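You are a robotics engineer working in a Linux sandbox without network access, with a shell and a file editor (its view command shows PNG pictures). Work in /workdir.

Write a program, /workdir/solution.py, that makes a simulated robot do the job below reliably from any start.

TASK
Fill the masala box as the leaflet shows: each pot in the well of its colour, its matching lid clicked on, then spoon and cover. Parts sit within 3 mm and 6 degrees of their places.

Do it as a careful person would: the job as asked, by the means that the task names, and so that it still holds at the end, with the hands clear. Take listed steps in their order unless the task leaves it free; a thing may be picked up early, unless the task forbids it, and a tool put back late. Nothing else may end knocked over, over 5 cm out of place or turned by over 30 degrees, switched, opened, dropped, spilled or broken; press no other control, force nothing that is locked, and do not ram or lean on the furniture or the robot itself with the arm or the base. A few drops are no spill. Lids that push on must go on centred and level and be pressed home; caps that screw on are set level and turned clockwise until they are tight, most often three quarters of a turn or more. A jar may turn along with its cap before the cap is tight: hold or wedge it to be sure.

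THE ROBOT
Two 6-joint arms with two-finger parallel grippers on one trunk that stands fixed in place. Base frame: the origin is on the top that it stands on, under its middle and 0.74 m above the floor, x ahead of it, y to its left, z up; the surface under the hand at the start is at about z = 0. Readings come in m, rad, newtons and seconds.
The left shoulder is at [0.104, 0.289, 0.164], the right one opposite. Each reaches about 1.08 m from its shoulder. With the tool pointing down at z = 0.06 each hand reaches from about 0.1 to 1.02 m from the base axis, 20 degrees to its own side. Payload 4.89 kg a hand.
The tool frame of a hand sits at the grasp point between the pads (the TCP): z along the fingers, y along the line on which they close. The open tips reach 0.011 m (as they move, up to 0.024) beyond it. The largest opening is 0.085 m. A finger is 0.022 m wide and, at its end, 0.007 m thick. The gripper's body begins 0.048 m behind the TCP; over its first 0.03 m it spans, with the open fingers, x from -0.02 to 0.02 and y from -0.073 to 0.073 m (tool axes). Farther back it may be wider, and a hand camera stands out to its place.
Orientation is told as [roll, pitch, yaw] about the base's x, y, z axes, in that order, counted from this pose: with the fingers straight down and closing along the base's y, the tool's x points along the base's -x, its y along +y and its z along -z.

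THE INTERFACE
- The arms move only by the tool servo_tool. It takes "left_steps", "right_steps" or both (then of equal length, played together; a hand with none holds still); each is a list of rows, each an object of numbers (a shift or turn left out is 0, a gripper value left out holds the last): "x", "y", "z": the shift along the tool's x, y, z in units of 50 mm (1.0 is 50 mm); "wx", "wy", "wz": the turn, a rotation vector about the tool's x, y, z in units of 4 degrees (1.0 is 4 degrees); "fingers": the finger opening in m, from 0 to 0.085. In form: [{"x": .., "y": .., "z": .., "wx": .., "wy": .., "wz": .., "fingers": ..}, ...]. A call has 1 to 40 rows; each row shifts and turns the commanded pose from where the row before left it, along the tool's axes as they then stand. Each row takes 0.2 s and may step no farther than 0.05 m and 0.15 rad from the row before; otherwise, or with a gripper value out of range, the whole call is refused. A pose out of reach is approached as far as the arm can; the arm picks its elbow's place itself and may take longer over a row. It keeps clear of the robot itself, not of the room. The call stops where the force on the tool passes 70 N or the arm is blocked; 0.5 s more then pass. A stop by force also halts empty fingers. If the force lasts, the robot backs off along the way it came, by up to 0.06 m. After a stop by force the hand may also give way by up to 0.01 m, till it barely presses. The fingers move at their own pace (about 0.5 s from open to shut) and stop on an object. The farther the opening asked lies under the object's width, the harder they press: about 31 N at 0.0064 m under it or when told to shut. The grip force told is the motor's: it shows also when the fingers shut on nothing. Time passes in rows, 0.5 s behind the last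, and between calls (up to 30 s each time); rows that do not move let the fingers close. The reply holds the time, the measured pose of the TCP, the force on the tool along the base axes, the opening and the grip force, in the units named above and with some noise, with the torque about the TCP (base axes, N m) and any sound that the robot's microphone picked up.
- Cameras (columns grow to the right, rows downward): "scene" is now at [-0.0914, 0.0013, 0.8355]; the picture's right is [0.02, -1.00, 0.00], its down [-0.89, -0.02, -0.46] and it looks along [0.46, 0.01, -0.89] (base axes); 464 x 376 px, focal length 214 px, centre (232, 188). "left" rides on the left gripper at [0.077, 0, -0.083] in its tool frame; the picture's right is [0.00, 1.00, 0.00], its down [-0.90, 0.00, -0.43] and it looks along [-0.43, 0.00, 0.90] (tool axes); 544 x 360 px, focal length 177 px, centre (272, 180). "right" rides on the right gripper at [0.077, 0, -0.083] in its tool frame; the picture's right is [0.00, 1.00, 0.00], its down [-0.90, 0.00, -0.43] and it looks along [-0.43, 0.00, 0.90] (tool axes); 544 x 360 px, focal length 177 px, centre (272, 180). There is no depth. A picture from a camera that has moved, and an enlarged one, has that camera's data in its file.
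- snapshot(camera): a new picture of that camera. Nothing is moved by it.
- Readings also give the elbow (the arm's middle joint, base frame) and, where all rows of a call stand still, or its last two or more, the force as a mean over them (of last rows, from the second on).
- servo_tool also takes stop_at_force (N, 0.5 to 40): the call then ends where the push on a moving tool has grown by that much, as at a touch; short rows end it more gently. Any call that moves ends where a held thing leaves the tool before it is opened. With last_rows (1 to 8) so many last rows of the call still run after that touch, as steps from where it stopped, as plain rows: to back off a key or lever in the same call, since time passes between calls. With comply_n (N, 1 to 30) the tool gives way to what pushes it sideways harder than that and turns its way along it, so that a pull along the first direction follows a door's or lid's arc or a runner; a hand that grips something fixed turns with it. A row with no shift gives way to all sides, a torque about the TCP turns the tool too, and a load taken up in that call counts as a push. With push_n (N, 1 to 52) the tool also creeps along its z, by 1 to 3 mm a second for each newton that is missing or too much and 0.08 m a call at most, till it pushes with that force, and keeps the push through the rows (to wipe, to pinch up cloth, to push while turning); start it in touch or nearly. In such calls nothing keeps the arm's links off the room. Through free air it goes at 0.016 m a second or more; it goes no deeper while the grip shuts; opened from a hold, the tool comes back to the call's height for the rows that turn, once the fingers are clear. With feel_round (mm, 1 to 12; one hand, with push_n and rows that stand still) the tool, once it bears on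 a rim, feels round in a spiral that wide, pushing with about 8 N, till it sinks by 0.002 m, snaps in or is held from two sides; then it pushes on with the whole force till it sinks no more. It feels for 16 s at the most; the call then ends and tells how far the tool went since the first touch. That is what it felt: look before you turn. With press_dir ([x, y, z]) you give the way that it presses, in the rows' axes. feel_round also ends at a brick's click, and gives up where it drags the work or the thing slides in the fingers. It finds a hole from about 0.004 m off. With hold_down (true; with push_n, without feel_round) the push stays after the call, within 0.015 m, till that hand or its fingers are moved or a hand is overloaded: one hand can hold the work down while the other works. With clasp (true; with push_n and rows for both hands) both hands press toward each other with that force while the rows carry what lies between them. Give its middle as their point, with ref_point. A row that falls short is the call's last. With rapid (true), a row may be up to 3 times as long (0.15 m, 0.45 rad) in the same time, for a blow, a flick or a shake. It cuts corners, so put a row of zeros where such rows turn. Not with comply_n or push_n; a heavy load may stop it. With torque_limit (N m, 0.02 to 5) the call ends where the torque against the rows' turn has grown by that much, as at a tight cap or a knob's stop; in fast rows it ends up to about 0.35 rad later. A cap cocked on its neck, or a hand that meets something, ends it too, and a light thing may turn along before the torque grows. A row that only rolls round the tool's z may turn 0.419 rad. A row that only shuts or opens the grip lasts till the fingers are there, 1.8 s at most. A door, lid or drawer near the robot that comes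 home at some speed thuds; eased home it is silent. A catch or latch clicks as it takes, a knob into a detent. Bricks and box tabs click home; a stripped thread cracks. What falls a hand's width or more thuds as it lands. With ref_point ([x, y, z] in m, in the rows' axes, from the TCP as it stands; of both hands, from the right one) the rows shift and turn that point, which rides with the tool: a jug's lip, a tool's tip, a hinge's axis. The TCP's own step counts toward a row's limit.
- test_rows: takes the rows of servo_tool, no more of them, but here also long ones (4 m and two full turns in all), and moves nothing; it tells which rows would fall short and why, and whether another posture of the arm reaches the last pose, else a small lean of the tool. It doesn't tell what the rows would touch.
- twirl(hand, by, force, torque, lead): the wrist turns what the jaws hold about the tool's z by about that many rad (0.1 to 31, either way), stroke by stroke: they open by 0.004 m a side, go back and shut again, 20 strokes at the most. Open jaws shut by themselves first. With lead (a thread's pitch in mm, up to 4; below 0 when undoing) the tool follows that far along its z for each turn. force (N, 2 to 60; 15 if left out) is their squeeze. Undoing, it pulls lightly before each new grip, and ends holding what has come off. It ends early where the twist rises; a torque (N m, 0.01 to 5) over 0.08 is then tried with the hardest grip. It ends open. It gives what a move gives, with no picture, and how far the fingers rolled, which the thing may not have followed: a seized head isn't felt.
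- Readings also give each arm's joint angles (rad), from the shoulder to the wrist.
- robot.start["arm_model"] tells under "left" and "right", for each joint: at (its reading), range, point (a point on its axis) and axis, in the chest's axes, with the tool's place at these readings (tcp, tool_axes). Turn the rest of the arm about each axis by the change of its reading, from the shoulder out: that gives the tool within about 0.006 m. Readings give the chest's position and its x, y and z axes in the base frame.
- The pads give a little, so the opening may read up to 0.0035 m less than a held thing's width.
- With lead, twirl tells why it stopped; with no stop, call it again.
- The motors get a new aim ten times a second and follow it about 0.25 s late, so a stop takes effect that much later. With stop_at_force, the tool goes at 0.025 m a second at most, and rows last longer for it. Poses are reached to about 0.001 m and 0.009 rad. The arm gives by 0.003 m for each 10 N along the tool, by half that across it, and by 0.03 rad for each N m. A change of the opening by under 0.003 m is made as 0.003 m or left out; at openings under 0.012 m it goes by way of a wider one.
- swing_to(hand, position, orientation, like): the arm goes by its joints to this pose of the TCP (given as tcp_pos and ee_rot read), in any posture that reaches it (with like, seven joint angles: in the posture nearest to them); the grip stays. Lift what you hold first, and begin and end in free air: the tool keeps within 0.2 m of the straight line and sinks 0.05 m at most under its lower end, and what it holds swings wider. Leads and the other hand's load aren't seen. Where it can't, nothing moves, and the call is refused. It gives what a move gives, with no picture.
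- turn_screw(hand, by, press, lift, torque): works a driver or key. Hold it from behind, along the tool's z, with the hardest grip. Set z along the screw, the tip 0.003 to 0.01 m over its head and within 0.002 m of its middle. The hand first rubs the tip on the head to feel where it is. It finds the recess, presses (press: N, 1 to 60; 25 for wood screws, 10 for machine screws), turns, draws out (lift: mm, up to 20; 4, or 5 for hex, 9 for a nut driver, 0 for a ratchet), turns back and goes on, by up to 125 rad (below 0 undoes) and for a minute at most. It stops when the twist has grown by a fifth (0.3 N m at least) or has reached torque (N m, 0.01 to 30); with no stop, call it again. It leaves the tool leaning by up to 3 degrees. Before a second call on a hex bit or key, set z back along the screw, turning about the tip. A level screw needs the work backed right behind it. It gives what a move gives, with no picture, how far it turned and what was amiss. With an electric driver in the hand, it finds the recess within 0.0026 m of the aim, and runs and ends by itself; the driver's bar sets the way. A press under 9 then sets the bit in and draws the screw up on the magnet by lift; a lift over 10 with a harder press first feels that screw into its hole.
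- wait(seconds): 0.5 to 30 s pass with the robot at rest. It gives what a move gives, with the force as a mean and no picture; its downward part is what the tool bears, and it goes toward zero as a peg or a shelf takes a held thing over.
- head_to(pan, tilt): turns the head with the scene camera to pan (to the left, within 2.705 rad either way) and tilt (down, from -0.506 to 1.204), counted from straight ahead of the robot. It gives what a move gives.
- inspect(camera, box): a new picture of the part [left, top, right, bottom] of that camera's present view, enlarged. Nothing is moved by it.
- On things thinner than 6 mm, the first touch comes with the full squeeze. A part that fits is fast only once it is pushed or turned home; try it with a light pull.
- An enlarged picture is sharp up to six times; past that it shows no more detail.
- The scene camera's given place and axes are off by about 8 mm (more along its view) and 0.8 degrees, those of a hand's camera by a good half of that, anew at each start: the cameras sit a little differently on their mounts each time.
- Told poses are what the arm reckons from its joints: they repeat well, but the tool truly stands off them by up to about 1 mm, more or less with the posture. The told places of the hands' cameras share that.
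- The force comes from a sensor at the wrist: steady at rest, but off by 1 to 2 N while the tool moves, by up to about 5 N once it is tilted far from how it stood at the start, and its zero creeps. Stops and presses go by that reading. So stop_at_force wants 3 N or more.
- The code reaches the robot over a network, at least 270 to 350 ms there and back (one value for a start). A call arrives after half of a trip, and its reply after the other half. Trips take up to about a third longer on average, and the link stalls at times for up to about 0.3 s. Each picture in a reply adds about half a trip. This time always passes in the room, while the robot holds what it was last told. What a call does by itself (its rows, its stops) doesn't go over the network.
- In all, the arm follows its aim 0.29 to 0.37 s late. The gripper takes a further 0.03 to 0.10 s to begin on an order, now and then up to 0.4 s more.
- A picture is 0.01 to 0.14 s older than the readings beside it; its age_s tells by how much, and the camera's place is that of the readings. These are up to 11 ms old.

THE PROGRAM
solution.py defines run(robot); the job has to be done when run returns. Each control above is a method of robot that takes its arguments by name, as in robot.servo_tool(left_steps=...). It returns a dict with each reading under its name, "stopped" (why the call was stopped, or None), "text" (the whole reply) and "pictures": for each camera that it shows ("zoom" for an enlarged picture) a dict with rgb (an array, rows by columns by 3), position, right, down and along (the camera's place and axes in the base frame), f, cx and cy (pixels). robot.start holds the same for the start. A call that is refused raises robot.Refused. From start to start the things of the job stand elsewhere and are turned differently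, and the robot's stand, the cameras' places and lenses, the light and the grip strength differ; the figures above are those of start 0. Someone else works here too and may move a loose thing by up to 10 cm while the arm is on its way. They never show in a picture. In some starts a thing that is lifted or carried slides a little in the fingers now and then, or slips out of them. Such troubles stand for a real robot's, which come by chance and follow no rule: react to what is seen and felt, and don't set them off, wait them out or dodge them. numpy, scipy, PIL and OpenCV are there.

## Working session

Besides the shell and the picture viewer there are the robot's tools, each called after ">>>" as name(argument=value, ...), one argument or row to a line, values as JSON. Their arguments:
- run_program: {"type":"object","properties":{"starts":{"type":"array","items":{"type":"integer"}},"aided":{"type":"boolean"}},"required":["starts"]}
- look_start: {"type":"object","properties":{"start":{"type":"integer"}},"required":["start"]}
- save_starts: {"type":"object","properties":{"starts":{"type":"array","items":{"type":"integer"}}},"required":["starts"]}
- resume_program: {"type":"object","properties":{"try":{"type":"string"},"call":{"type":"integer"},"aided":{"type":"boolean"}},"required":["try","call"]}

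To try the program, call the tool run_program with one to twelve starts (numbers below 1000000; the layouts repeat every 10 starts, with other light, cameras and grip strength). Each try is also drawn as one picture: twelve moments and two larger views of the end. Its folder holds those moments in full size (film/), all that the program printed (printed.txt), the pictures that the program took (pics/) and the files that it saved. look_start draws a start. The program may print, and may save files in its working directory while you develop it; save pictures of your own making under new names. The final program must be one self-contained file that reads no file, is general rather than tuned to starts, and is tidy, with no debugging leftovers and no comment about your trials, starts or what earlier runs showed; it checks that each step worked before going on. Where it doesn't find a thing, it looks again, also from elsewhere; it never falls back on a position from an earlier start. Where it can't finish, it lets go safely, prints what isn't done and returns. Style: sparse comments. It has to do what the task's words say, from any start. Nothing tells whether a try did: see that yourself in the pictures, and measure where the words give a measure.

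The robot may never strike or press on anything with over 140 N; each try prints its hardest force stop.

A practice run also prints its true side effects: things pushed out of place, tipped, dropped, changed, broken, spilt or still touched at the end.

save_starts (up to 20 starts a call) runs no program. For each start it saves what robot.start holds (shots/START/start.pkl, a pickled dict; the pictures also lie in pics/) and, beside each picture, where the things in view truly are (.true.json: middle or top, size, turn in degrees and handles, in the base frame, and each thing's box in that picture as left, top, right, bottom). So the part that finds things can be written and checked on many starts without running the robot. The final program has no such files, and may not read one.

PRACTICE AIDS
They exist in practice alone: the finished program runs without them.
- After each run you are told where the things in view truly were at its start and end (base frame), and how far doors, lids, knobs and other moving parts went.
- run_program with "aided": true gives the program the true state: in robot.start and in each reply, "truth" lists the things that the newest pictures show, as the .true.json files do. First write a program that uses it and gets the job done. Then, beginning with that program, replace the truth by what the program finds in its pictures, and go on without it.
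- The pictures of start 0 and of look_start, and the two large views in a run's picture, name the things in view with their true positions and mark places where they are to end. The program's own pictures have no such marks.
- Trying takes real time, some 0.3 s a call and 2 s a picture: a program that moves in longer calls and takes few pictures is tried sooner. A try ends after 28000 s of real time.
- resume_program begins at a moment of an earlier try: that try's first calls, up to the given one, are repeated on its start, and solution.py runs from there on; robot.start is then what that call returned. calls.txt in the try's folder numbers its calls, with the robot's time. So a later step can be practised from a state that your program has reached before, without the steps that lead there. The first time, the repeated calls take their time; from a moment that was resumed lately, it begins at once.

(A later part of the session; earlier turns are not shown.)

View /workdir/v/a.png

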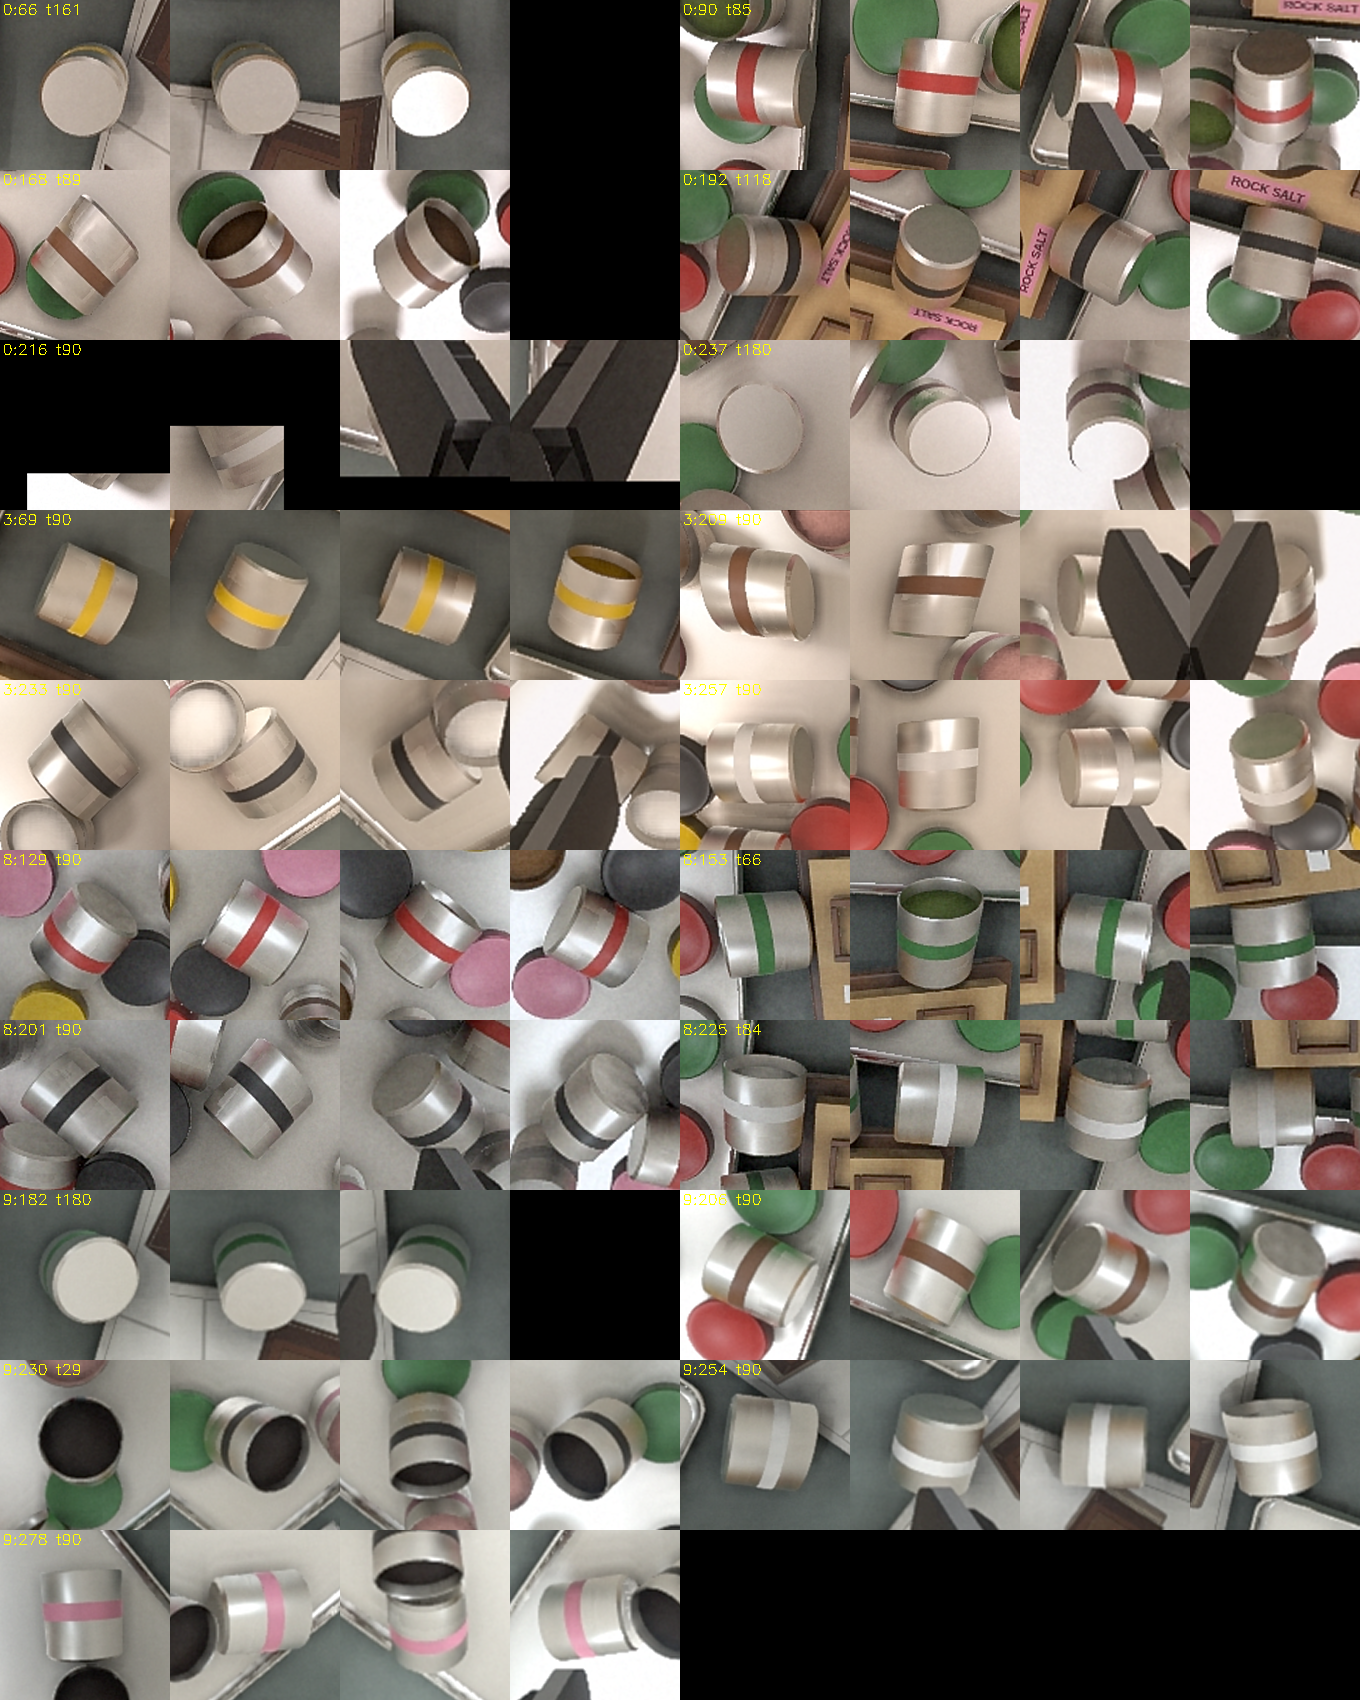

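```bash
cd /workdir; wc -l src/*.py; cat src/a_head.py
```

```text
  256 src/a_head.py
  305 src/b_vision.py
  149 src/c_arm.py
  504 src/d_job.py
 1214 total
"""Fill a masala box as its leaflet shows: pots, lids, spoon, cover.

Poses are 4x4 matrices in the base frame. A part's frame lies at the middle of its underside.
A hand's frame lies at the TCP, with z up the tool and x pointing away from the camera.
"""
import contextlib
import copy
import itertools
from collections import namedtuple

import cv2
import numpy as np
from scipy.optimize import least_squares, linear_sum_assignment
from scipy.spatial.transform import Rotation

UP = np.array([0.0, 0.0, 1.0])
TOOL_AXES = np.array([-1.0, 1.0, -1.0])

# The wells in the leaflet's order, in the frame of the box.
WELLS = {"yellow": (-0.066, 0.070), "red": (0.0, 0.070), "green": (0.066, 0.070), "brown": (-0.066, 0.004),
         "black": (0.0, 0.004), "white": (0.066, 0.004), "pink": (-0.066, -0.062)}
WELL_RADIUS, BLOCK_HALF, BLOCK_TOP, BOX_HALF, PLINTH_TOP = 0.0238, 0.103, 0.038, 0.113, 0.020
SLOT, SLOT_HALF, RAIL_TOP = (0.035, -0.066), (0.0558, 0.0155), 0.043
CUP_AT, CUP_RADIUS, BAR_HALF, BAR_HEIGHT = 0.038, 0.012, 0.006, 0.012
COVER_TOP, WINDOW_HALF, KNOB_RADIUS = 0.058, 0.088, 0.015
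TRAY_HALF, TRAY_RIM = (0.150, 0.161), 0.012
CARRY = 0.083  # carried things pass at this height
SURE = 0.42  # the least support for an outline that is really there
PATIENCE = 9  # setbacks with one part before the job is given up

# Colours as (log brightness, log red/green, log blue/green), counted from the block's wood.
WOOD = (4.85, 0.24, -0.38)
TINTS = {
    "pot": {"yellow": (-0.58, 0.09, -1.45), "red": (-0.93, 0.89, -0.01), "green": (-0.74, -0.36, -0.26),
            "brown": (-0.69, 0.12, -0.05), "black": (-1.36, -0.10, 0.32), "white": (0.40, -0.20, 0.34),
            "pink": (-0.09, 0.10, 0.31)},
    "lid": {"yellow": (-0.08, -0.02, -0.78), "red": (-0.51, 0.89, 0.27), "green": (-0.47, -0.78, -0.19),
            "brown": (-0.68, 0.08, 0.14), "black": (-0.79, -0.20, 0.36), "white": (0.40, -0.20, 0.34),
            "pink": (0.04, 0.24, 0.52)}}


class Setback(Exception):
    """A step did not go as it should."""


# Poses

def frame(position=(0.0, 0.0, 0.0), yaw=0.0, lean=0.0):
    pose = np.eye(4)
    pose[:3, :3] = Rotation.from_euler("ZY", [yaw, lean]).as_matrix()
    pose[:3, 3] = position
    return pose


def twist(delta):
    """The pose(s) for a shift and a rotation vector."""
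    delta = np.asarray(delta, float)
    pose = np.tile(np.eye(4), delta.shape[:-1] + (1, 1))
    pose[..., :3, :3] = Rotation.from_rotvec(delta[..., 3:]).as_matrix()
    pose[..., :3, 3] = delta[..., :3]
    return pose


def relative(a, b):
    return np.linalg.inv(a) @ b


def offset(a, b):
    """Shift and rotation vector from pose a to pose b, along a's axes."""
    step = relative(a, b)
    return np.r_[step[:3, 3], Rotation.from_matrix(step[:3, :3]).as_rotvec()]


def shifted(pose, by):
    return frame(by) @ pose


def raised(pose, by):
    return shifted(pose, by * UP)


def apply(pose, points):
    return np.asarray(points, float) @ np.swapaxes(pose[..., :3, :3], -1, -2) + pose[..., None, :3, 3]


def heading(pose):
    return np.arctan2(pose[1, 0], pose[0, 0])


def tilt(pose):
    return np.arccos(np.clip(pose[2, 2], -1, 1))


def turned_to(pose, yaw):
    """The same pose, turned about its own z to this heading."""
    return pose @ frame(yaw=yaw - heading(pose))


def levelled(pose, z=None):
    return frame((*pose[:2, 3], pose[2, 3] if z is None else z), heading(pose))


def apart(a, b):
    return np.hypot(*(a[:2, 3] - b[:2, 3]))


def wrap(angle):
    return (angle + np.pi) % (2 * np.pi) - np.pi


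# Outlines: rows of a point and its tangent, in the part's frame, as seen from the point `eye`.

def ring(radius, z, count=36, centre=(0.0, 0.0), facing=None, eye=None):
    angle = np.arange(count) * 2 * np.pi / count
    out = np.c_[np.cos(angle), np.sin(angle), np.zeros(count)]
    curve = np.c_[np.r_[centre, z] + radius * out, np.cross(UP, out)]
    if facing:
        sight = eye - curve[:, :3]
        curve = curve[facing * ((out * sight).sum(1) / np.linalg.norm(sight, axis=1) - 0.08) > 0]
    return curve


def line(a, b, count):
    a, b = np.array(a, float), np.array(b, float)
    share = (np.arange(count)[:, None] + 0.5) / count
    return np.c_[a + share * (b - a), np.tile((b - a) / np.linalg.norm(b - a), (count, 1))]


def rectangle(half, z, spacing, centre=(0.0, 0.0)):
    corners = [np.r_[centre + np.multiply(half, s), z] for s in ((1, 1), (-1, 1), (-1, -1), (1, -1), (1, 1))]
    return np.vstack([line(a, b, round(np.linalg.norm(b - a) / spacing) + 1) for a, b in itertools.pairwise(corners)])


def pot_outline(eye):
    near = [(0.0212, POT.height), (POT.radius, 0.0324), (POT.radius, 0.0229), (POT.radius, 0.0035)]
    far = [(0.0228, 0.0463), (0.0212, 0.0402)]
    return np.vstack([ring(radius, z, 48, facing=facing, eye=eye)
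                      for facing, rings in ((1, near), (-1, far)) for radius, z in rings])


def lid_outline(eye):
    return np.vstack([ring(LID.radius, 0.0107, 64), ring(0.025, LID.height, 24),
                      ring(LID.radius, 0, 64, facing=1, eye=eye)])


def spoon_outline(eye):
    curves = [ring(radius, SPOON.height, 24, (CUP_AT, 0)) for radius in (CUP_RADIUS, 0.010)]
    for y in (-BAR_HALF, BAR_HALF):
        z = 0.001 if eye[1] / y > 1 else BAR_HEIGHT - 0.001
        curves.append(line((0.003 - SPOON.radius, y, z), (CUP_AT - 0.015, y, z), 24))
    z = 0.001 if eye[0] < -SPOON.radius else BAR_HEIGHT - 0.001
    return np.vstack(curves + [line((-SPOON.radius, -0.004, z), (-SPOON.radius, 0.004, z), 6)])


def cover_outline(eye):
    return np.vstack([rectangle(0.1123, COVER_TOP, 0.009), rectangle(0.1038, COVER_TOP, 0.018),
                      rectangle(WINDOW_HALF, COVER_TOP + 0.001, 0.007), ring(KNOB_RADIUS, 0.0804)])


def tray_outline(eye):
    return rectangle(TRAY_HALF, TRAY_RIM, 0.01)


def box_outline(eye, contents=()):
    rails = [line((SLOT[0] - SLOT_HALF[0], y, RAIL_TOP), (SLOT[0] + SLOT_HALF[0], y, RAIL_TOP), 16)
             for middle in (SLOT[1] - SLOT_HALF[1], SLOT[1] + SLOT_HALF[1])
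             for y in [middle + np.sign(middle - eye[1]) * 0.0017]]
    curve = np.vstack([ring(WELL_RADIUS, BLOCK_TOP, 24, centre) for centre in WELLS.values()]
                      + [rectangle(BLOCK_HALF, BLOCK_TOP, 0.006)] + rails)
    for part in contents:
        centre, top = part.seated[:2, 3], part.seated[2, 3] + part.kind.height - 0.0013
        sight = eye - curve[:, :3]
        run = sight[:, :2] * ((top - curve[:, 2]) / sight[:, 2]).clip(1e-6)[:, None]
        share = (((centre - curve[:, :2]) * run).sum(1) / (run * run).sum(1)).clip(0, 1)
        clear = np.linalg.norm(curve[:, :2] + share[:, None] * run - centre, axis=1) > part.kind.radius + 0.002
        curve = np.vstack([curve[clear], ring(part.kind.radius, top, 16, centre)])
    return curve


# width: between the fingers; tips: their height on the part; seat: the part's height in the box;
# astray: how much higher it may be let go; rim: its height where it just misses; turns: the headings in which it fits.
Kind = namedtuple("Kind", "name outline radius height width tips seat astray rim turns")
POT = Kind("pot", pot_outline, 0.0229, 0.046, 0.046, 0.026, PLINTH_TOP, 0.006, BLOCK_TOP, 24)
LID = Kind("lid", lid_outline, 0.0263, 0.012, 0.0526, 0.002, 0.058, 0.003, 0.066, 24)
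SPOON = Kind("spoon", spoon_outline, 0.05, 0.014, 2 * BAR_HALF, 0.0062, BLOCK_TOP, 0.003, RAIL_TOP, 1)
COVER = Kind("cover", cover_outline, 0.16, 0.083, 2 * KNOB_RADIUS, 0.064, PLINTH_TOP, 0.004, BLOCK_TOP, 4)


# Solids: clouds of points in the part's frame.

def drum(radius, height, centre=(0.0, 0.0)):
    return np.vstack([ring(radius, z, 16, centre)[:, :3] for z in (0, height)])


def brick(low, high):
    return np.array(list(itertools.product(*zip(low, high))))


def slab(half, z, spacing, centre=(0.0, 0.0)):
    insets = np.arange(0, np.min(half) - 0.001, spacing)
    return np.vstack([rectangle(np.subtract(half, inset), z, spacing, centre)[:, :3] for inset in insets])


def pieces(kind):
    """The convex pieces of a part that block the view."""
    if kind is SPOON:
        return [brick((-kind.radius, -0.008, 0), (CUP_AT, 0.008, 0.014)), drum(0.014, 0.015, (CUP_AT, 0))]
    if kind is COVER:
        side = brick((WINDOW_HALF - 0.002, -BOX_HALF, 0), (BOX_HALF + 0.002, BOX_HALF, COVER_TOP))
        return [apply(frame(yaw=k * np.pi / 2), side) for k in range(4)] + [drum(0.017, 0.025) + COVER_TOP * UP]
    return [drum(kind.radius + 0.002, kind.height + 0.001)]


def roof(kind):
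    """Points all over the top of a part."""
    if kind is SPOON:
        return np.vstack([slab((kind.radius, BAR_HALF), BAR_HEIGHT, 0.004), drum(CUP_RADIUS, kind.height, (CUP_AT, 0))])
    if kind is COVER:
        return np.vstack([slab(BOX_HALF, COVER_TOP, 0.008), drum(KNOB_RADIUS, kind.height)])
    return np.vstack([ring(kind.radius - inset, kind.height, 48)[:, :3] for inset in (0, 0.006, 0.012)])


# Patterns: where on a map a thing shows its colour, and where it does not.

def square(x, y, half):
    return (np.abs(x) < np.ravel(half)[0]) & (np.abs(y) < np.ravel(half)[-1])


def box_masks(x, y):
    block = square(x, y, BLOCK_HALF)
    holes = np.any([(np.hypot(x - a, y - b) < WELL_RADIUS) | square(x - a, y - b + 0.031, (0.023, 0.006))
                    for a, b in WELLS.values()], axis=0)
    return block & ~holes, holes | (square(x, y, BLOCK_HALF + 0.01) & ~block)


def spoon_masks(x, y):
    def grown(by):
        return (np.hypot(x - CUP_AT, y) < CUP_RADIUS + by) | square(x + 0.01, y, (0.04 + by, BAR_HALF + by))
    return grown(0) & (np.hypot(x - CUP_AT, y) > 0.008), grown(0.012) & ~grown(0.005)


def cover_masks(x, y):
    return (square(x, y, BOX_HALF) & ~square(x, y, WINDOW_HALF),
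            square(x, y, 0.05) | (square(x, y, BOX_HALF + 0.04) & ~square(x, y, BOX_HALF + 0.02)))


def tray_masks(x, y):
    inside = square(x, y, TRAY_HALF)
    return inside & ~square(x, y, np.subtract(TRAY_HALF, 0.02)), square(x, y, np.add(TRAY_HALF, 0.015)) & ~inside


Pattern = namedtuple("Pattern", "name masks colour height size step period")
BOX_PATTERN = Pattern("box", box_masks, (0, 0, 0), BLOCK_TOP, 0.17, 0.004, 2 * np.pi)
SPOON_PATTERN = Pattern("spoon", spoon_masks, (-0.1, 0, 0.05), BAR_HEIGHT, 0.065, 0.002, 2 * np.pi)
COVER_PATTERN = Pattern("cover", cover_masks, (-0.75, 0.15, 0.08), COVER_TOP, 0.22, 0.004, np.pi / 2)
TRAY_PATTERN = Pattern("tray", tray_masks, (0.25, -0.17, 0.30), TRAY_RIM, 0.25, 0.004, np.pi)
```

```bash
cd /workdir; cat src/b_vision.py
```

```text
# Seeing

def tint(rgb):
    level = np.log(np.asarray(rgb, np.float32) + 8)
    return np.stack([level.mean(-1), level[..., 0] - level[..., 1], level[..., 2] - level[..., 1]], -1)


def tint_gap(a, b):
    return np.linalg.norm((np.asarray(a) - b) * (0.3, 1.0, 0.7), axis=-1)


def sample(image, pixels):
    flat = np.asarray(pixels, np.float32).reshape(-1, pixels.shape[-2], 2)
    values = cv2.remap(image, flat, None, cv2.INTER_LINEAR, borderMode=cv2.BORDER_REPLICATE)
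    return values.reshape(pixels.shape[:-1] + image.shape[2:])


def edge_tensor(rgb, blur):
    level = cv2.GaussianBlur(np.log(rgb.astype(np.float32) + 40), (0, 0), blur) * 300 * blur
    down, right = np.gradient(level, axis=(0, 1))
    return np.dstack([(right * right).sum(2), (right * down).sum(2), (down * down).sum(2)])


def edge_across(tensor, normal):
    x, y = normal[..., 0], normal[..., 1]
    return np.sqrt(np.maximum(x * x * tensor[..., 0] + 2 * x * y * tensor[..., 1] + y * y * tensor[..., 2], 0))


def edge_support(tensor, normal):
    """From 0 to 1: how clearly there is an edge with this normal."""
    across = edge_across(tensor, normal)
    along = np.sqrt(np.maximum(tensor[..., 0] + tensor[..., 2] - across ** 2, 0))
    return np.maximum(across - along, 0) / (across + 8)


class Camera:
    """How a camera truly sits on its mount, and how it shows the block's wood."""

    def __init__(self):
        self.mount, self.wood = np.eye(4), np.array(WOOD)


class View:
    def __init__(self, picture, camera):
        self.camera, self.rgb = camera, np.asarray(picture["rgb"], np.uint8)
        self.told = frame(picture["position"])
        axes = np.transpose([picture["right"], picture["down"], picture["along"]])
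        self.told[:3, :3] = Rotation.from_matrix(axes).as_matrix()
        self.focus, self.centre = picture["f"], np.array([picture["cx"], picture["cy"]]) - 0.5
        self.free = np.pad(np.ones(np.subtract(self.rgb.shape[:2], 8), np.float32), 4)
        self.tensors = {}

    @property
    def pose(self):
        return self.told @ self.camera.mount

    def local(self, points):
        pose = self.pose
        return (points - pose[:3, 3]) @ pose[:3, :3]

    def pixels(self, points):
        seen = self.local(points)
        return np.clip(self.centre + self.focus * seen[..., :2] / np.maximum(seen[..., 2:], 1e-4), -9000, 9000)

    def scale(self, pose):
        """Pixels per metre at a part."""
        return self.focus / max(self.local(pose[:3, 3])[2], 0.05)

    def window(self, points):
        """The box of the picture to enlarge so as to show these points."""
        size = np.array(self.rgb.shape[1::-1])
        pixels = np.clip(self.pixels(points), 0, size)
        low, high = pixels.min(0), pixels.max(0)
        extent = size * np.clip(((high - low) / size).max(), 1 / 6, 1)
        corner = np.clip((low + high - extent) / 2, 0, size - extent)
        return [int(round(value)) for value in (*corner, *(corner + extent))]

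    def without(self, pose, solids):
        """The same view with these convex solids masked."""
        view = copy.copy(self)
        view.free = self.free.copy()
        for solid in solids:
            points = apply(pose, solid)
            if self.local(points)[:, 2].min() > 0.005:
                cv2.fillConvexPoly(view.free, cv2.convexHull(self.pixels(points).astype(np.int32)), 0)
        return view

    def sees(self, points):
        return sample(self.free, self.pixels(points)) > 0.99

    def tensor(self, blur):
        blur = round(max(blur, 0.8), 1)
        if blur not in self.tensors:
            self.tensors[blur] = edge_tensor(self.rgb, blur)
        return self.tensors[blur]

    def plan(self, grid, z, step):
        """The picture as from straight above on the plane z, and where it is to be trusted."""
        points = np.dstack([grid, np.full(grid.shape[:2], z)])
        eye = self.pose[:3, 3]
        blur = max(0.4, 0.4 * step * self.focus / (eye[2] - z))
        steep = np.linalg.norm(grid - eye[:2], axis=2) < 1.4 * (eye[2] - z)
        return sample(cv2.GaussianBlur(self.rgb, (0, 0), blur), self.pixels(points)), self.sees(points) & steep


class Trace:
    """The points of an outline that a view has in sight, with their normals in the picture."""

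    def __init__(self, view, outline, pose):
        curve = outline(relative(pose, view.pose)[:3, 3])
        curve = curve[view.sees(apply(pose, curve[:, :3]))]
        self.view, self.points, self.scale = view, curve[:, :3], view.scale(pose)
        self.start = self.pixels(pose)
        along = view.pixels(apply(pose, self.points + 1e-4 * curve[:, 3:])) - self.start
        self.normals = along[:, ::-1] * (1, -1) / (np.linalg.norm(along, axis=1, keepdims=True) + 1e-9)

    def pixels(self, pose):
        return self.view.pixels(apply(pose, self.points))

    def score(self, pose, blur):
        return edge_support(sample(self.view.tensor(blur * self.scale), self.pixels(pose)), self.normals).sum(-1)

    def match(self, reach):
        """Find the nearest edges. Gives a function that tells by how many pixels a pose misses them."""
        width = max(1.5, reach * self.scale)
        shifts, normals = np.linspace(-width, width, 21), self.normals[:, None]
        tensor = sample(self.view.tensor(width / 6), self.start[:, None] + shifts[:, None] * normals)
        strength = edge_across(tensor, normals)
        peak = (strength * np.exp(-0.5 * (shifts / width) ** 2))[:, 1:-1].argmax(1) + 1
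        near = np.take_along_axis(strength, np.clip(peak[:, None] + np.arange(-2, 3), 0, 20), 1)
        weight = np.maximum(near - 0.7 * near.max(1, keepdims=True), 0) + 1e-9
        found = shifts[peak] + (weight @ np.arange(-2, 3)) / weight.sum(1) * (shifts[1] - shifts[0])
        trust = near[:, 2] ** 2 / (near[:, 2] ** 2 + 15 ** 2) * (np.abs(peak - 10) < 9)
        return lambda pose: trust * (((self.pixels(pose) - self.start) * self.normals).sum(1) - found)


def traces(views, outline, pose):
    return [trace for trace in (Trace(view, outline, pose) for view in views) if len(trace.points) >= 12]


# support: from 0 to 1, how well the pictures show the outline; evidence: its sum over what chance gives.
Fit = namedtuple("Fit", "pose support evidence")


def rate(views, outline, pose):
    seen = traces(views, outline, pose)
    total, count = sum(trace.score(pose, 0.00025) for trace in seen), max(40, sum(len(trace.points) for trace in seen))
    return Fit(pose, total / count, total - 0.3 * count)


def likeliest(fits):
    return max(fits, key=lambda result: result.evidence)


def refine(views, outline, pose, free, reach):
    seen = traces(views, outline, pose)
    if not seen:
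        return pose
    matches, scale = [trace.match(reach) for trace in seen], np.mean([trace.scale for trace in seen])
    pull = 0.1 * scale * np.array([1, 1, 1, 0.03, 0.03, 0.03])[free]

    def misses(values):
        moved = pose @ twist(values @ np.eye(6)[free])
        return np.concatenate([match(moved) for match in matches] + [values * pull])

    best = least_squares(misses, np.zeros(len(free)), loss="cauchy", f_scale=max(0.4, 0.25 * reach * scale),
                         x_scale=1 / pull, max_nfev=12)
    return pose @ twist(best.x @ np.eye(6)[free])


def settle(views, outline, pose, free, reach):
    for value in np.geomspace(reach, 0.0006, 3 if reach < 0.003 else 4):
        pose = refine(views, outline, pose, free, value)
    return rate(views, outline, pose)


def fit(views, outline, pose, spans, step=0.001, loose=()):
    """Search round a pose along its own axes (x, y, z, roll, pitch, yaw), refining the loose axes too."""
    seen = traces(views, outline, pose)
    if not seen:
        return rate(views, outline, pose)
    points = np.vstack([trace.points for trace in seen])
    steps = np.repeat([step, step / np.linalg.norm(points - points.mean(0), axis=1).mean()], 3)
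    counts = np.ceil(np.pad(spans, (0, 6 - len(spans))) / steps).astype(int)
    nodes = np.array(list(itertools.product(*(range(-count, count + 1) for count in counts))))
    middle = points.mean(0) * UP
    poses = pose @ frame(middle) @ twist(nodes * steps) @ frame(-middle)
    scores = np.concatenate([sum(trace.score(some, step / 2) for trace in seen)
                             for some in np.array_split(poses, 1 + len(poses) // 2000)])
    free, results = sorted({*np.flatnonzero(spans), *loose}), []
    while len(results) < 3 and scores.max() >= 0:
        best = scores.argmax()
        scores[np.abs(nodes - nodes[best]).max(1) <= 2] = -1
        results.append(settle(views, outline, poses[best], free, 1.5 * step))
    return likeliest(results)


def track(views, outline, pose, free, *searches):
    """Fit a thing that has most likely stayed where it was; a wider search wins only by a clear lead."""
    best = settle(views, outline, pose, free, 0.0012)
    for spans, step in searches:
        found = fit(views, outline, pose, spans, step, free)
        best = found if found.evidence > best.evidence + 4 else best
    return best


def ground(centre, half, step):
    axis = np.arange(-half, half + step / 2, step)
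    return np.dstack(np.meshgrid(centre[0] + axis, centre[1] + axis))


def peaks(scores, radius, count):
    scores = scores.copy()
    for _ in range(count):
        row, column = np.unravel_index(scores.argmax(), scores.shape)
        yield row, column
        cv2.circle(scores, (int(column), int(row)), int(radius), -1, -1)


def find_pattern(views, pattern, centre, half, floor=0.0, count=1):
    """The likeliest poses of a thing, by the pattern of its colour."""
    grid = ground(centre, half, pattern.step)
    total, weight = np.zeros((2,) + grid.shape[:2], np.float32)
    for view in views:
        image, valid = view.plan(grid, floor + pattern.height, pattern.step)
        total += valid * np.exp(-0.5 * (tint_gap(tint(image) - view.camera.wood, pattern.colour) / 0.13) ** 2)
        weight += valid
    layers = total / np.maximum(weight, 1), np.minimum(weight, 1)
    local = ground((0, 0), pattern.step * round(pattern.size / pattern.step), pattern.step)

    def mean(mask):
        kernel = mask.astype(np.float32) / mask.sum()
        likeness, known = (cv2.filter2D(layer, -1, kernel, borderType=cv2.BORDER_CONSTANT) for layer in layers)
        return likeness / np.maximum(known, 0.7)

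    yaws = np.arange(0, pattern.period, np.radians(5))
    masks = [pattern.masks(*np.moveaxis(local @ frame(yaw=yaw)[:2, :2], 2, 0)) for yaw in yaws]
    maps = np.array([mean(inside) - mean(outside) for inside, outside in masks])
    return [frame((*grid[row, column], floor), yaws[maps[:, row, column].argmax()])
            for row, column in peaks(maps.max(0), 0.4 * pattern.size / pattern.step, count)]


def find_rounds(views, kind, centre, half, floor, count):
    """The likeliest places of pots or lids, by their round edge in all the views."""
    step = 0.0015
    grid = ground(centre, half, step)
    total, weight = np.zeros((2,) + grid.shape[:2], np.float32)
    for view in views:
        image, valid = view.plan(grid, floor + kind.height - 0.0015, step)
        tensor = edge_tensor(image, 1.0)
        edges, share = np.zeros_like(total), np.zeros_like(total)
        for angle in np.arange(12) * np.pi / 12:
            normal = np.array([np.cos(angle), np.sin(angle)], np.float32)
            across = edge_support(tensor, normal) * valid
            for shift in (normal, -normal):
                by = np.round(shift[::-1] * (kind.radius - 0.0005) / step).astype(int)
                edges += np.roll(across, by, (0, 1)) / 24
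                share += np.roll(valid, by, (0, 1)) / 24
        total += edges * (share > 0.7)
        weight += share * (share > 0.7)
    return [frame((*grid[row, column], floor)) for row, column in peaks(total / (weight + 0.25), 0.02 / step, count)]


def tint_at(views, points):
    """The colour at these points, with highlights left out."""
    seen = [tint(sample(view.rgb, view.pixels(points)))[view.sees(points)] - view.camera.wood for view in views]
    tints = np.vstack(seen)
    if len(tints) < 6:
        return np.full(3, 9.0)
    return np.median(tints[tints[:, 0] <= np.percentile(tints[:, 0], 70)], axis=0)


def colour_gaps(views, kind, pose):
    """How far the top of a pot or lid is from each of the colours."""
    z = 0.041 if kind is POT else kind.height
    seen = tint_at(views, apply(pose, np.vstack([ring(radius, z, 12)[:, :3] for radius in (0.004, 0.009, 0.013)])))
    return {colour: tint_gap(seen, model) for colour, model in TINTS[kind.name].items()}


def balance(views, box):
    spots = itertools.product((-0.096, -0.033, 0.033, 0.096), (0.085, 0.07, 0.055, 0.02, 0.004, -0.012), [BLOCK_TOP])
    views[0].camera.wood += tint_at(views, apply(box, list(spots)))


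def calibrate(views, poses):
    """Find how a hand's camera sits on its mount from the box's pose in each view. Gives the box's true pose."""
    camera = views[0].camera
    prior = np.repeat([100, 50], 3)
    state = np.r_[offset(np.eye(4), camera.mount), poses[0][:2, 3], heading(poses[0])]

    def unpack(values):
        camera.mount = twist(values[:6])
        return frame((*values[6:8], 0), values[8])

    def misses(values, matches):
        pose = unpack(values)
        return np.concatenate([match(pose) for match in matches] + [values[:6] * prior])

    for reach, soft in ((0.001, 10.0), (0.004, 2.0), (0.003, 1.0), (0.0015, 0.5), (0.0008, 0.4)):
        matches = [Trace(view, box_outline, pose).match(reach) for view, pose in zip(views, poses)]
        state = least_squares(misses, state, loss="soft_l1", f_scale=soft, x_scale=1e-3, args=(matches,)).x
        poses = [unpack(state)] * len(views)
    return poses[0]
```

```bash
cd /workdir; cat src/c_arm.py
```

```text
# Moving

def tip_reach(gap):
    """How far the finger tips stand out beyond the TCP."""
    return np.interp(gap, (0.014, 0.03, 0.046, 0.053, 0.063, 0.085), (0.0242, 0.0234, 0.0216, 0.0204, 0.018, 0.0108))


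def finger_blocks(gap):
    """The fingers and the palm as boxes (low and high corner) in the hand's frame."""
    y, z = gap / 2, -tip_reach(gap)
    finger = np.array([[(-0.011, y, z), (0.011, y + 0.0075, z + 0.019)],
                       [(-0.011, y, z + 0.019), (0.011, y + 0.014, z + 0.038)],
                       [(-0.02, y - 0.002, z + 0.036), (0.02, 0.05 + 0.27 * gap, 0.078)]])
    return np.sort(np.vstack([finger, finger * (1, -1, 1), [[(-0.03, -0.045, 0.055), (0.03, 0.045, 0.08)]]]), axis=1)


def clearance(hand, gaps, points):
    """The least distance between these points and the hand with its wrist and camera."""
    body = [[(-0.045, -0.045, 0.06), (0.045, 0.045, 0.3)], [(-0.105, -0.045, 0.065), (-0.03, 0.045, 0.13)]]
    blocks = np.vstack([body] + [finger_blocks(gap) for gap in gaps])
    local = apply(np.linalg.inv(hand), points)
    local = local[(np.abs(local[:, :2]) < 0.12).all(1) & (local[:, 2] > -0.04)]
    outside = np.maximum(blocks[:, :1] - local, local - blocks[:, 1:])
    return (np.linalg.norm(outside.clip(0), axis=2) + outside.max(2).clip(max=0)).min(initial=1)


class Arm:
    WRIST, SIDE_STEP, NEAREST, TURN_LIMIT = 0.242, 0.134, 0.255, 2.9
    STEP = np.repeat([0.001, np.radians(0.5)], 3)
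    EYE = frame((-0.077, 0, 0.083), np.pi / 2) @ twist((0, 0, 0, np.radians(154.46), 0, 0))

    def __init__(self, robot, side):
        self.robot, self.side, self.sign = robot, side, 1 if side == "left" else -1
        self.foot = np.add(robot.start["chest position"], robot.start["arm_model"][side]["point"][0])[:2]
        self.camera, self.bias, self.heard = Camera(), np.zeros(6), ""
        self.lens = View(robot.start["pictures"][side], self.camera)
        self.note(robot.start)
        depth = (self.lens.told - self.pose @ self.EYE)[2, 3] / self.lens.told[2, 2]
        self.eye = self.EYE @ frame(depth * UP)
        self.sight(self.lens, 1.0)

    def note(self, reply, aim=None):
        """Take the readings. The motors follow their aim in whole steps, so the aim is kept beside the pose."""
        turn = Rotation.from_euler("xyz", reply[self.side + "_ee_rot"]).as_rotvec()
        self.pose = shifted(twist(self.bias) @ twist((0, 0, 0, *turn)), reply[self.side + "_tcp_pos"])
        lead = np.zeros(6) if aim is None else np.clip(offset(self.pose, aim), -self.STEP, self.STEP)
        self.aim = self.pose @ twist(0.8 * lead)
        self.gap = reply[self.side + "_finger_gap"]
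        self.heard += str(reply.get("heard") or "")

    def sight(self, view, weight=0.2):
        """The camera's told place differs a little from the readings; all poses are kept in the camera's terms."""
        pose = view.told @ np.linalg.inv(self.eye)
        change = weight * offset(self.pose, pose)
        self.bias += (change.reshape(2, 3) @ self.pose[:3, :3].T).ravel()
        self.pose, self.aim = pose, self.aim @ twist(change)

    def look(self, points=None):
        """A picture from the hand's camera, enlarged round these points, with the fingers masked."""
        if points is None:
            picture = self.robot.snapshot(camera=self.side)["pictures"][self.side]
        else:
            self.lens.told = self.pose @ self.eye
            picture = self.robot.inspect(camera=self.side, box=self.lens.window(points))["pictures"]["zoom"]
        view = View(picture, self.camera)
        self.sight(view)
        return view.without(self.pose, [brick(low - 0.0007, high + 0.0007) for low, high in finger_blocks(self.gap)])

    @staticmethod
    def row(before, after):
        step = offset(before, after) * np.r_[TOOL_AXES / 0.05, TOOL_AXES / np.radians(4)]
        return dict(zip(("x", "y", "z", "wx", "wy", "wz"), map(float, step)))

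    def play(self, rows, aim=None, **options):
        reply = self.robot.servo_tool(**{self.side + "_steps": rows}, **options)
        self.note(reply, None if reply["stopped"] else aim)
        return reply["stopped"]

    def grip(self, opening):
        self.play([{"fingers": float(opening)}], self.aim)

    def move(self, *poses, step=0.049, fingers=None, **options):
        """Go through these poses in straight lines. Gives the reason if it was stopped."""
        way = [self.aim]
        for pose in poses:
            start, delta = way[-1], offset(way[-1], pose)
            count = int(max(np.linalg.norm(delta[:3]) / step, np.linalg.norm(delta[3:]) / 0.14)) + 1
            way += [start @ twist(delta * share) for share in np.arange(1, count + 1) / count]
        extra = {} if fingers is None else {"fingers": float(fingers)}
        for first in range(0, len(way) - 1, 40):
            some = way[first:first + 41]
            if stopped := self.play([self.row(a, b) | extra for a, b in itertools.pairwise(some)], some[-1], **options):
                return stopped
        return None

    def reach(self, *poses, **options):
        stopped = self.move(*poses, **options)
        miss = offset(self.pose, poses[-1])
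        if stopped or np.linalg.norm(miss[:3]) > 0.006 or np.linalg.norm(miss[3:]) > 0.05:
            raise Setback(f"the {self.side} hand did not arrive ({stopped or 'it fell short'})")

    def trim(self, pose, held):
        """Make up for a motor step by which the held part misses its place."""
        steps = np.round(((pose - self.pose) @ held)[:3, 3] @ self.pose[:3, :3] / self.STEP[:3])
        if steps[:2].any():
            self.move(self.aim @ frame(steps * self.STEP[:3]))

    def beyond_shoulder(self, pose, radius):
        """The pose shifted outward till a load of this radius is clear of the arm's own shoulder."""
        out = pose[:2, 3] - self.foot
        return shifted(pose, (*out * max(0, (self.SIDE_STEP + radius) / np.linalg.norm(out) - 1), 0))

    def wrist(self, pose):
        return pose[:2, 3] + self.WRIST * pose[:2, 2] - self.foot

    def plane(self, wrist):
        """The heading at which the last joint is in the middle of its range."""
        return np.arctan2(wrist[1], wrist[0]) + self.sign * np.arcsin(min(1, self.SIDE_STEP / np.linalg.norm(wrist)))

    def posture(self, pose):
        wrist = self.wrist(pose)
        return np.r_[wrist, pose[2, 3], wrap(heading(pose) - self.plane(wrist)), np.arctan2(-pose[2, 0], pose[2, 2])]

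    def suits(self, pose):
        posture = self.posture(pose)
        return np.linalg.norm(posture[:2]) >= self.NEAREST and abs(posture[3]) < self.TURN_LIMIT

    def route(self, goal, height):
        """A way up to a safe height, round the arm's own foot and down to the goal."""
        ends = [raised(pose, max(0, height - pose[2, 3])) for pose in (self.aim, goal)]
        a, b = map(self.posture, ends)
        nearest = min(0.29, np.linalg.norm(a[:2]), np.linalg.norm(b[:2]))
        count = int(max(np.linalg.norm((b - a)[:3]) / 0.035, np.abs(b - a)[3:].max() / 0.11)) + 1
        way = []
        for values in np.linspace(a, b, count + 1)[1:-1]:
            wrist = values[:2] * max(1, nearest / np.linalg.norm(values[:2]))
            pose = frame(yaw=self.plane(wrist) + values[3], lean=values[4])
            way.append(shifted(pose, (*(wrist - self.wrist(pose)), values[2])))
        return [ends[0], *way, ends[1], goal]

    def travel(self, goal, height=0.12, **options):
        self.reach(*self.route(goal, height), **options)

    def can_go(self, poses):
        way = [self.aim, *self.route(poses[0], 0.12)[:-1:3], *poses]
        rows = [self.row(a, b) for a, b in itertools.pairwise(way)]
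        return "fall short" not in self.robot.test_rows(**{self.side + "_steps": rows})["text"]
```

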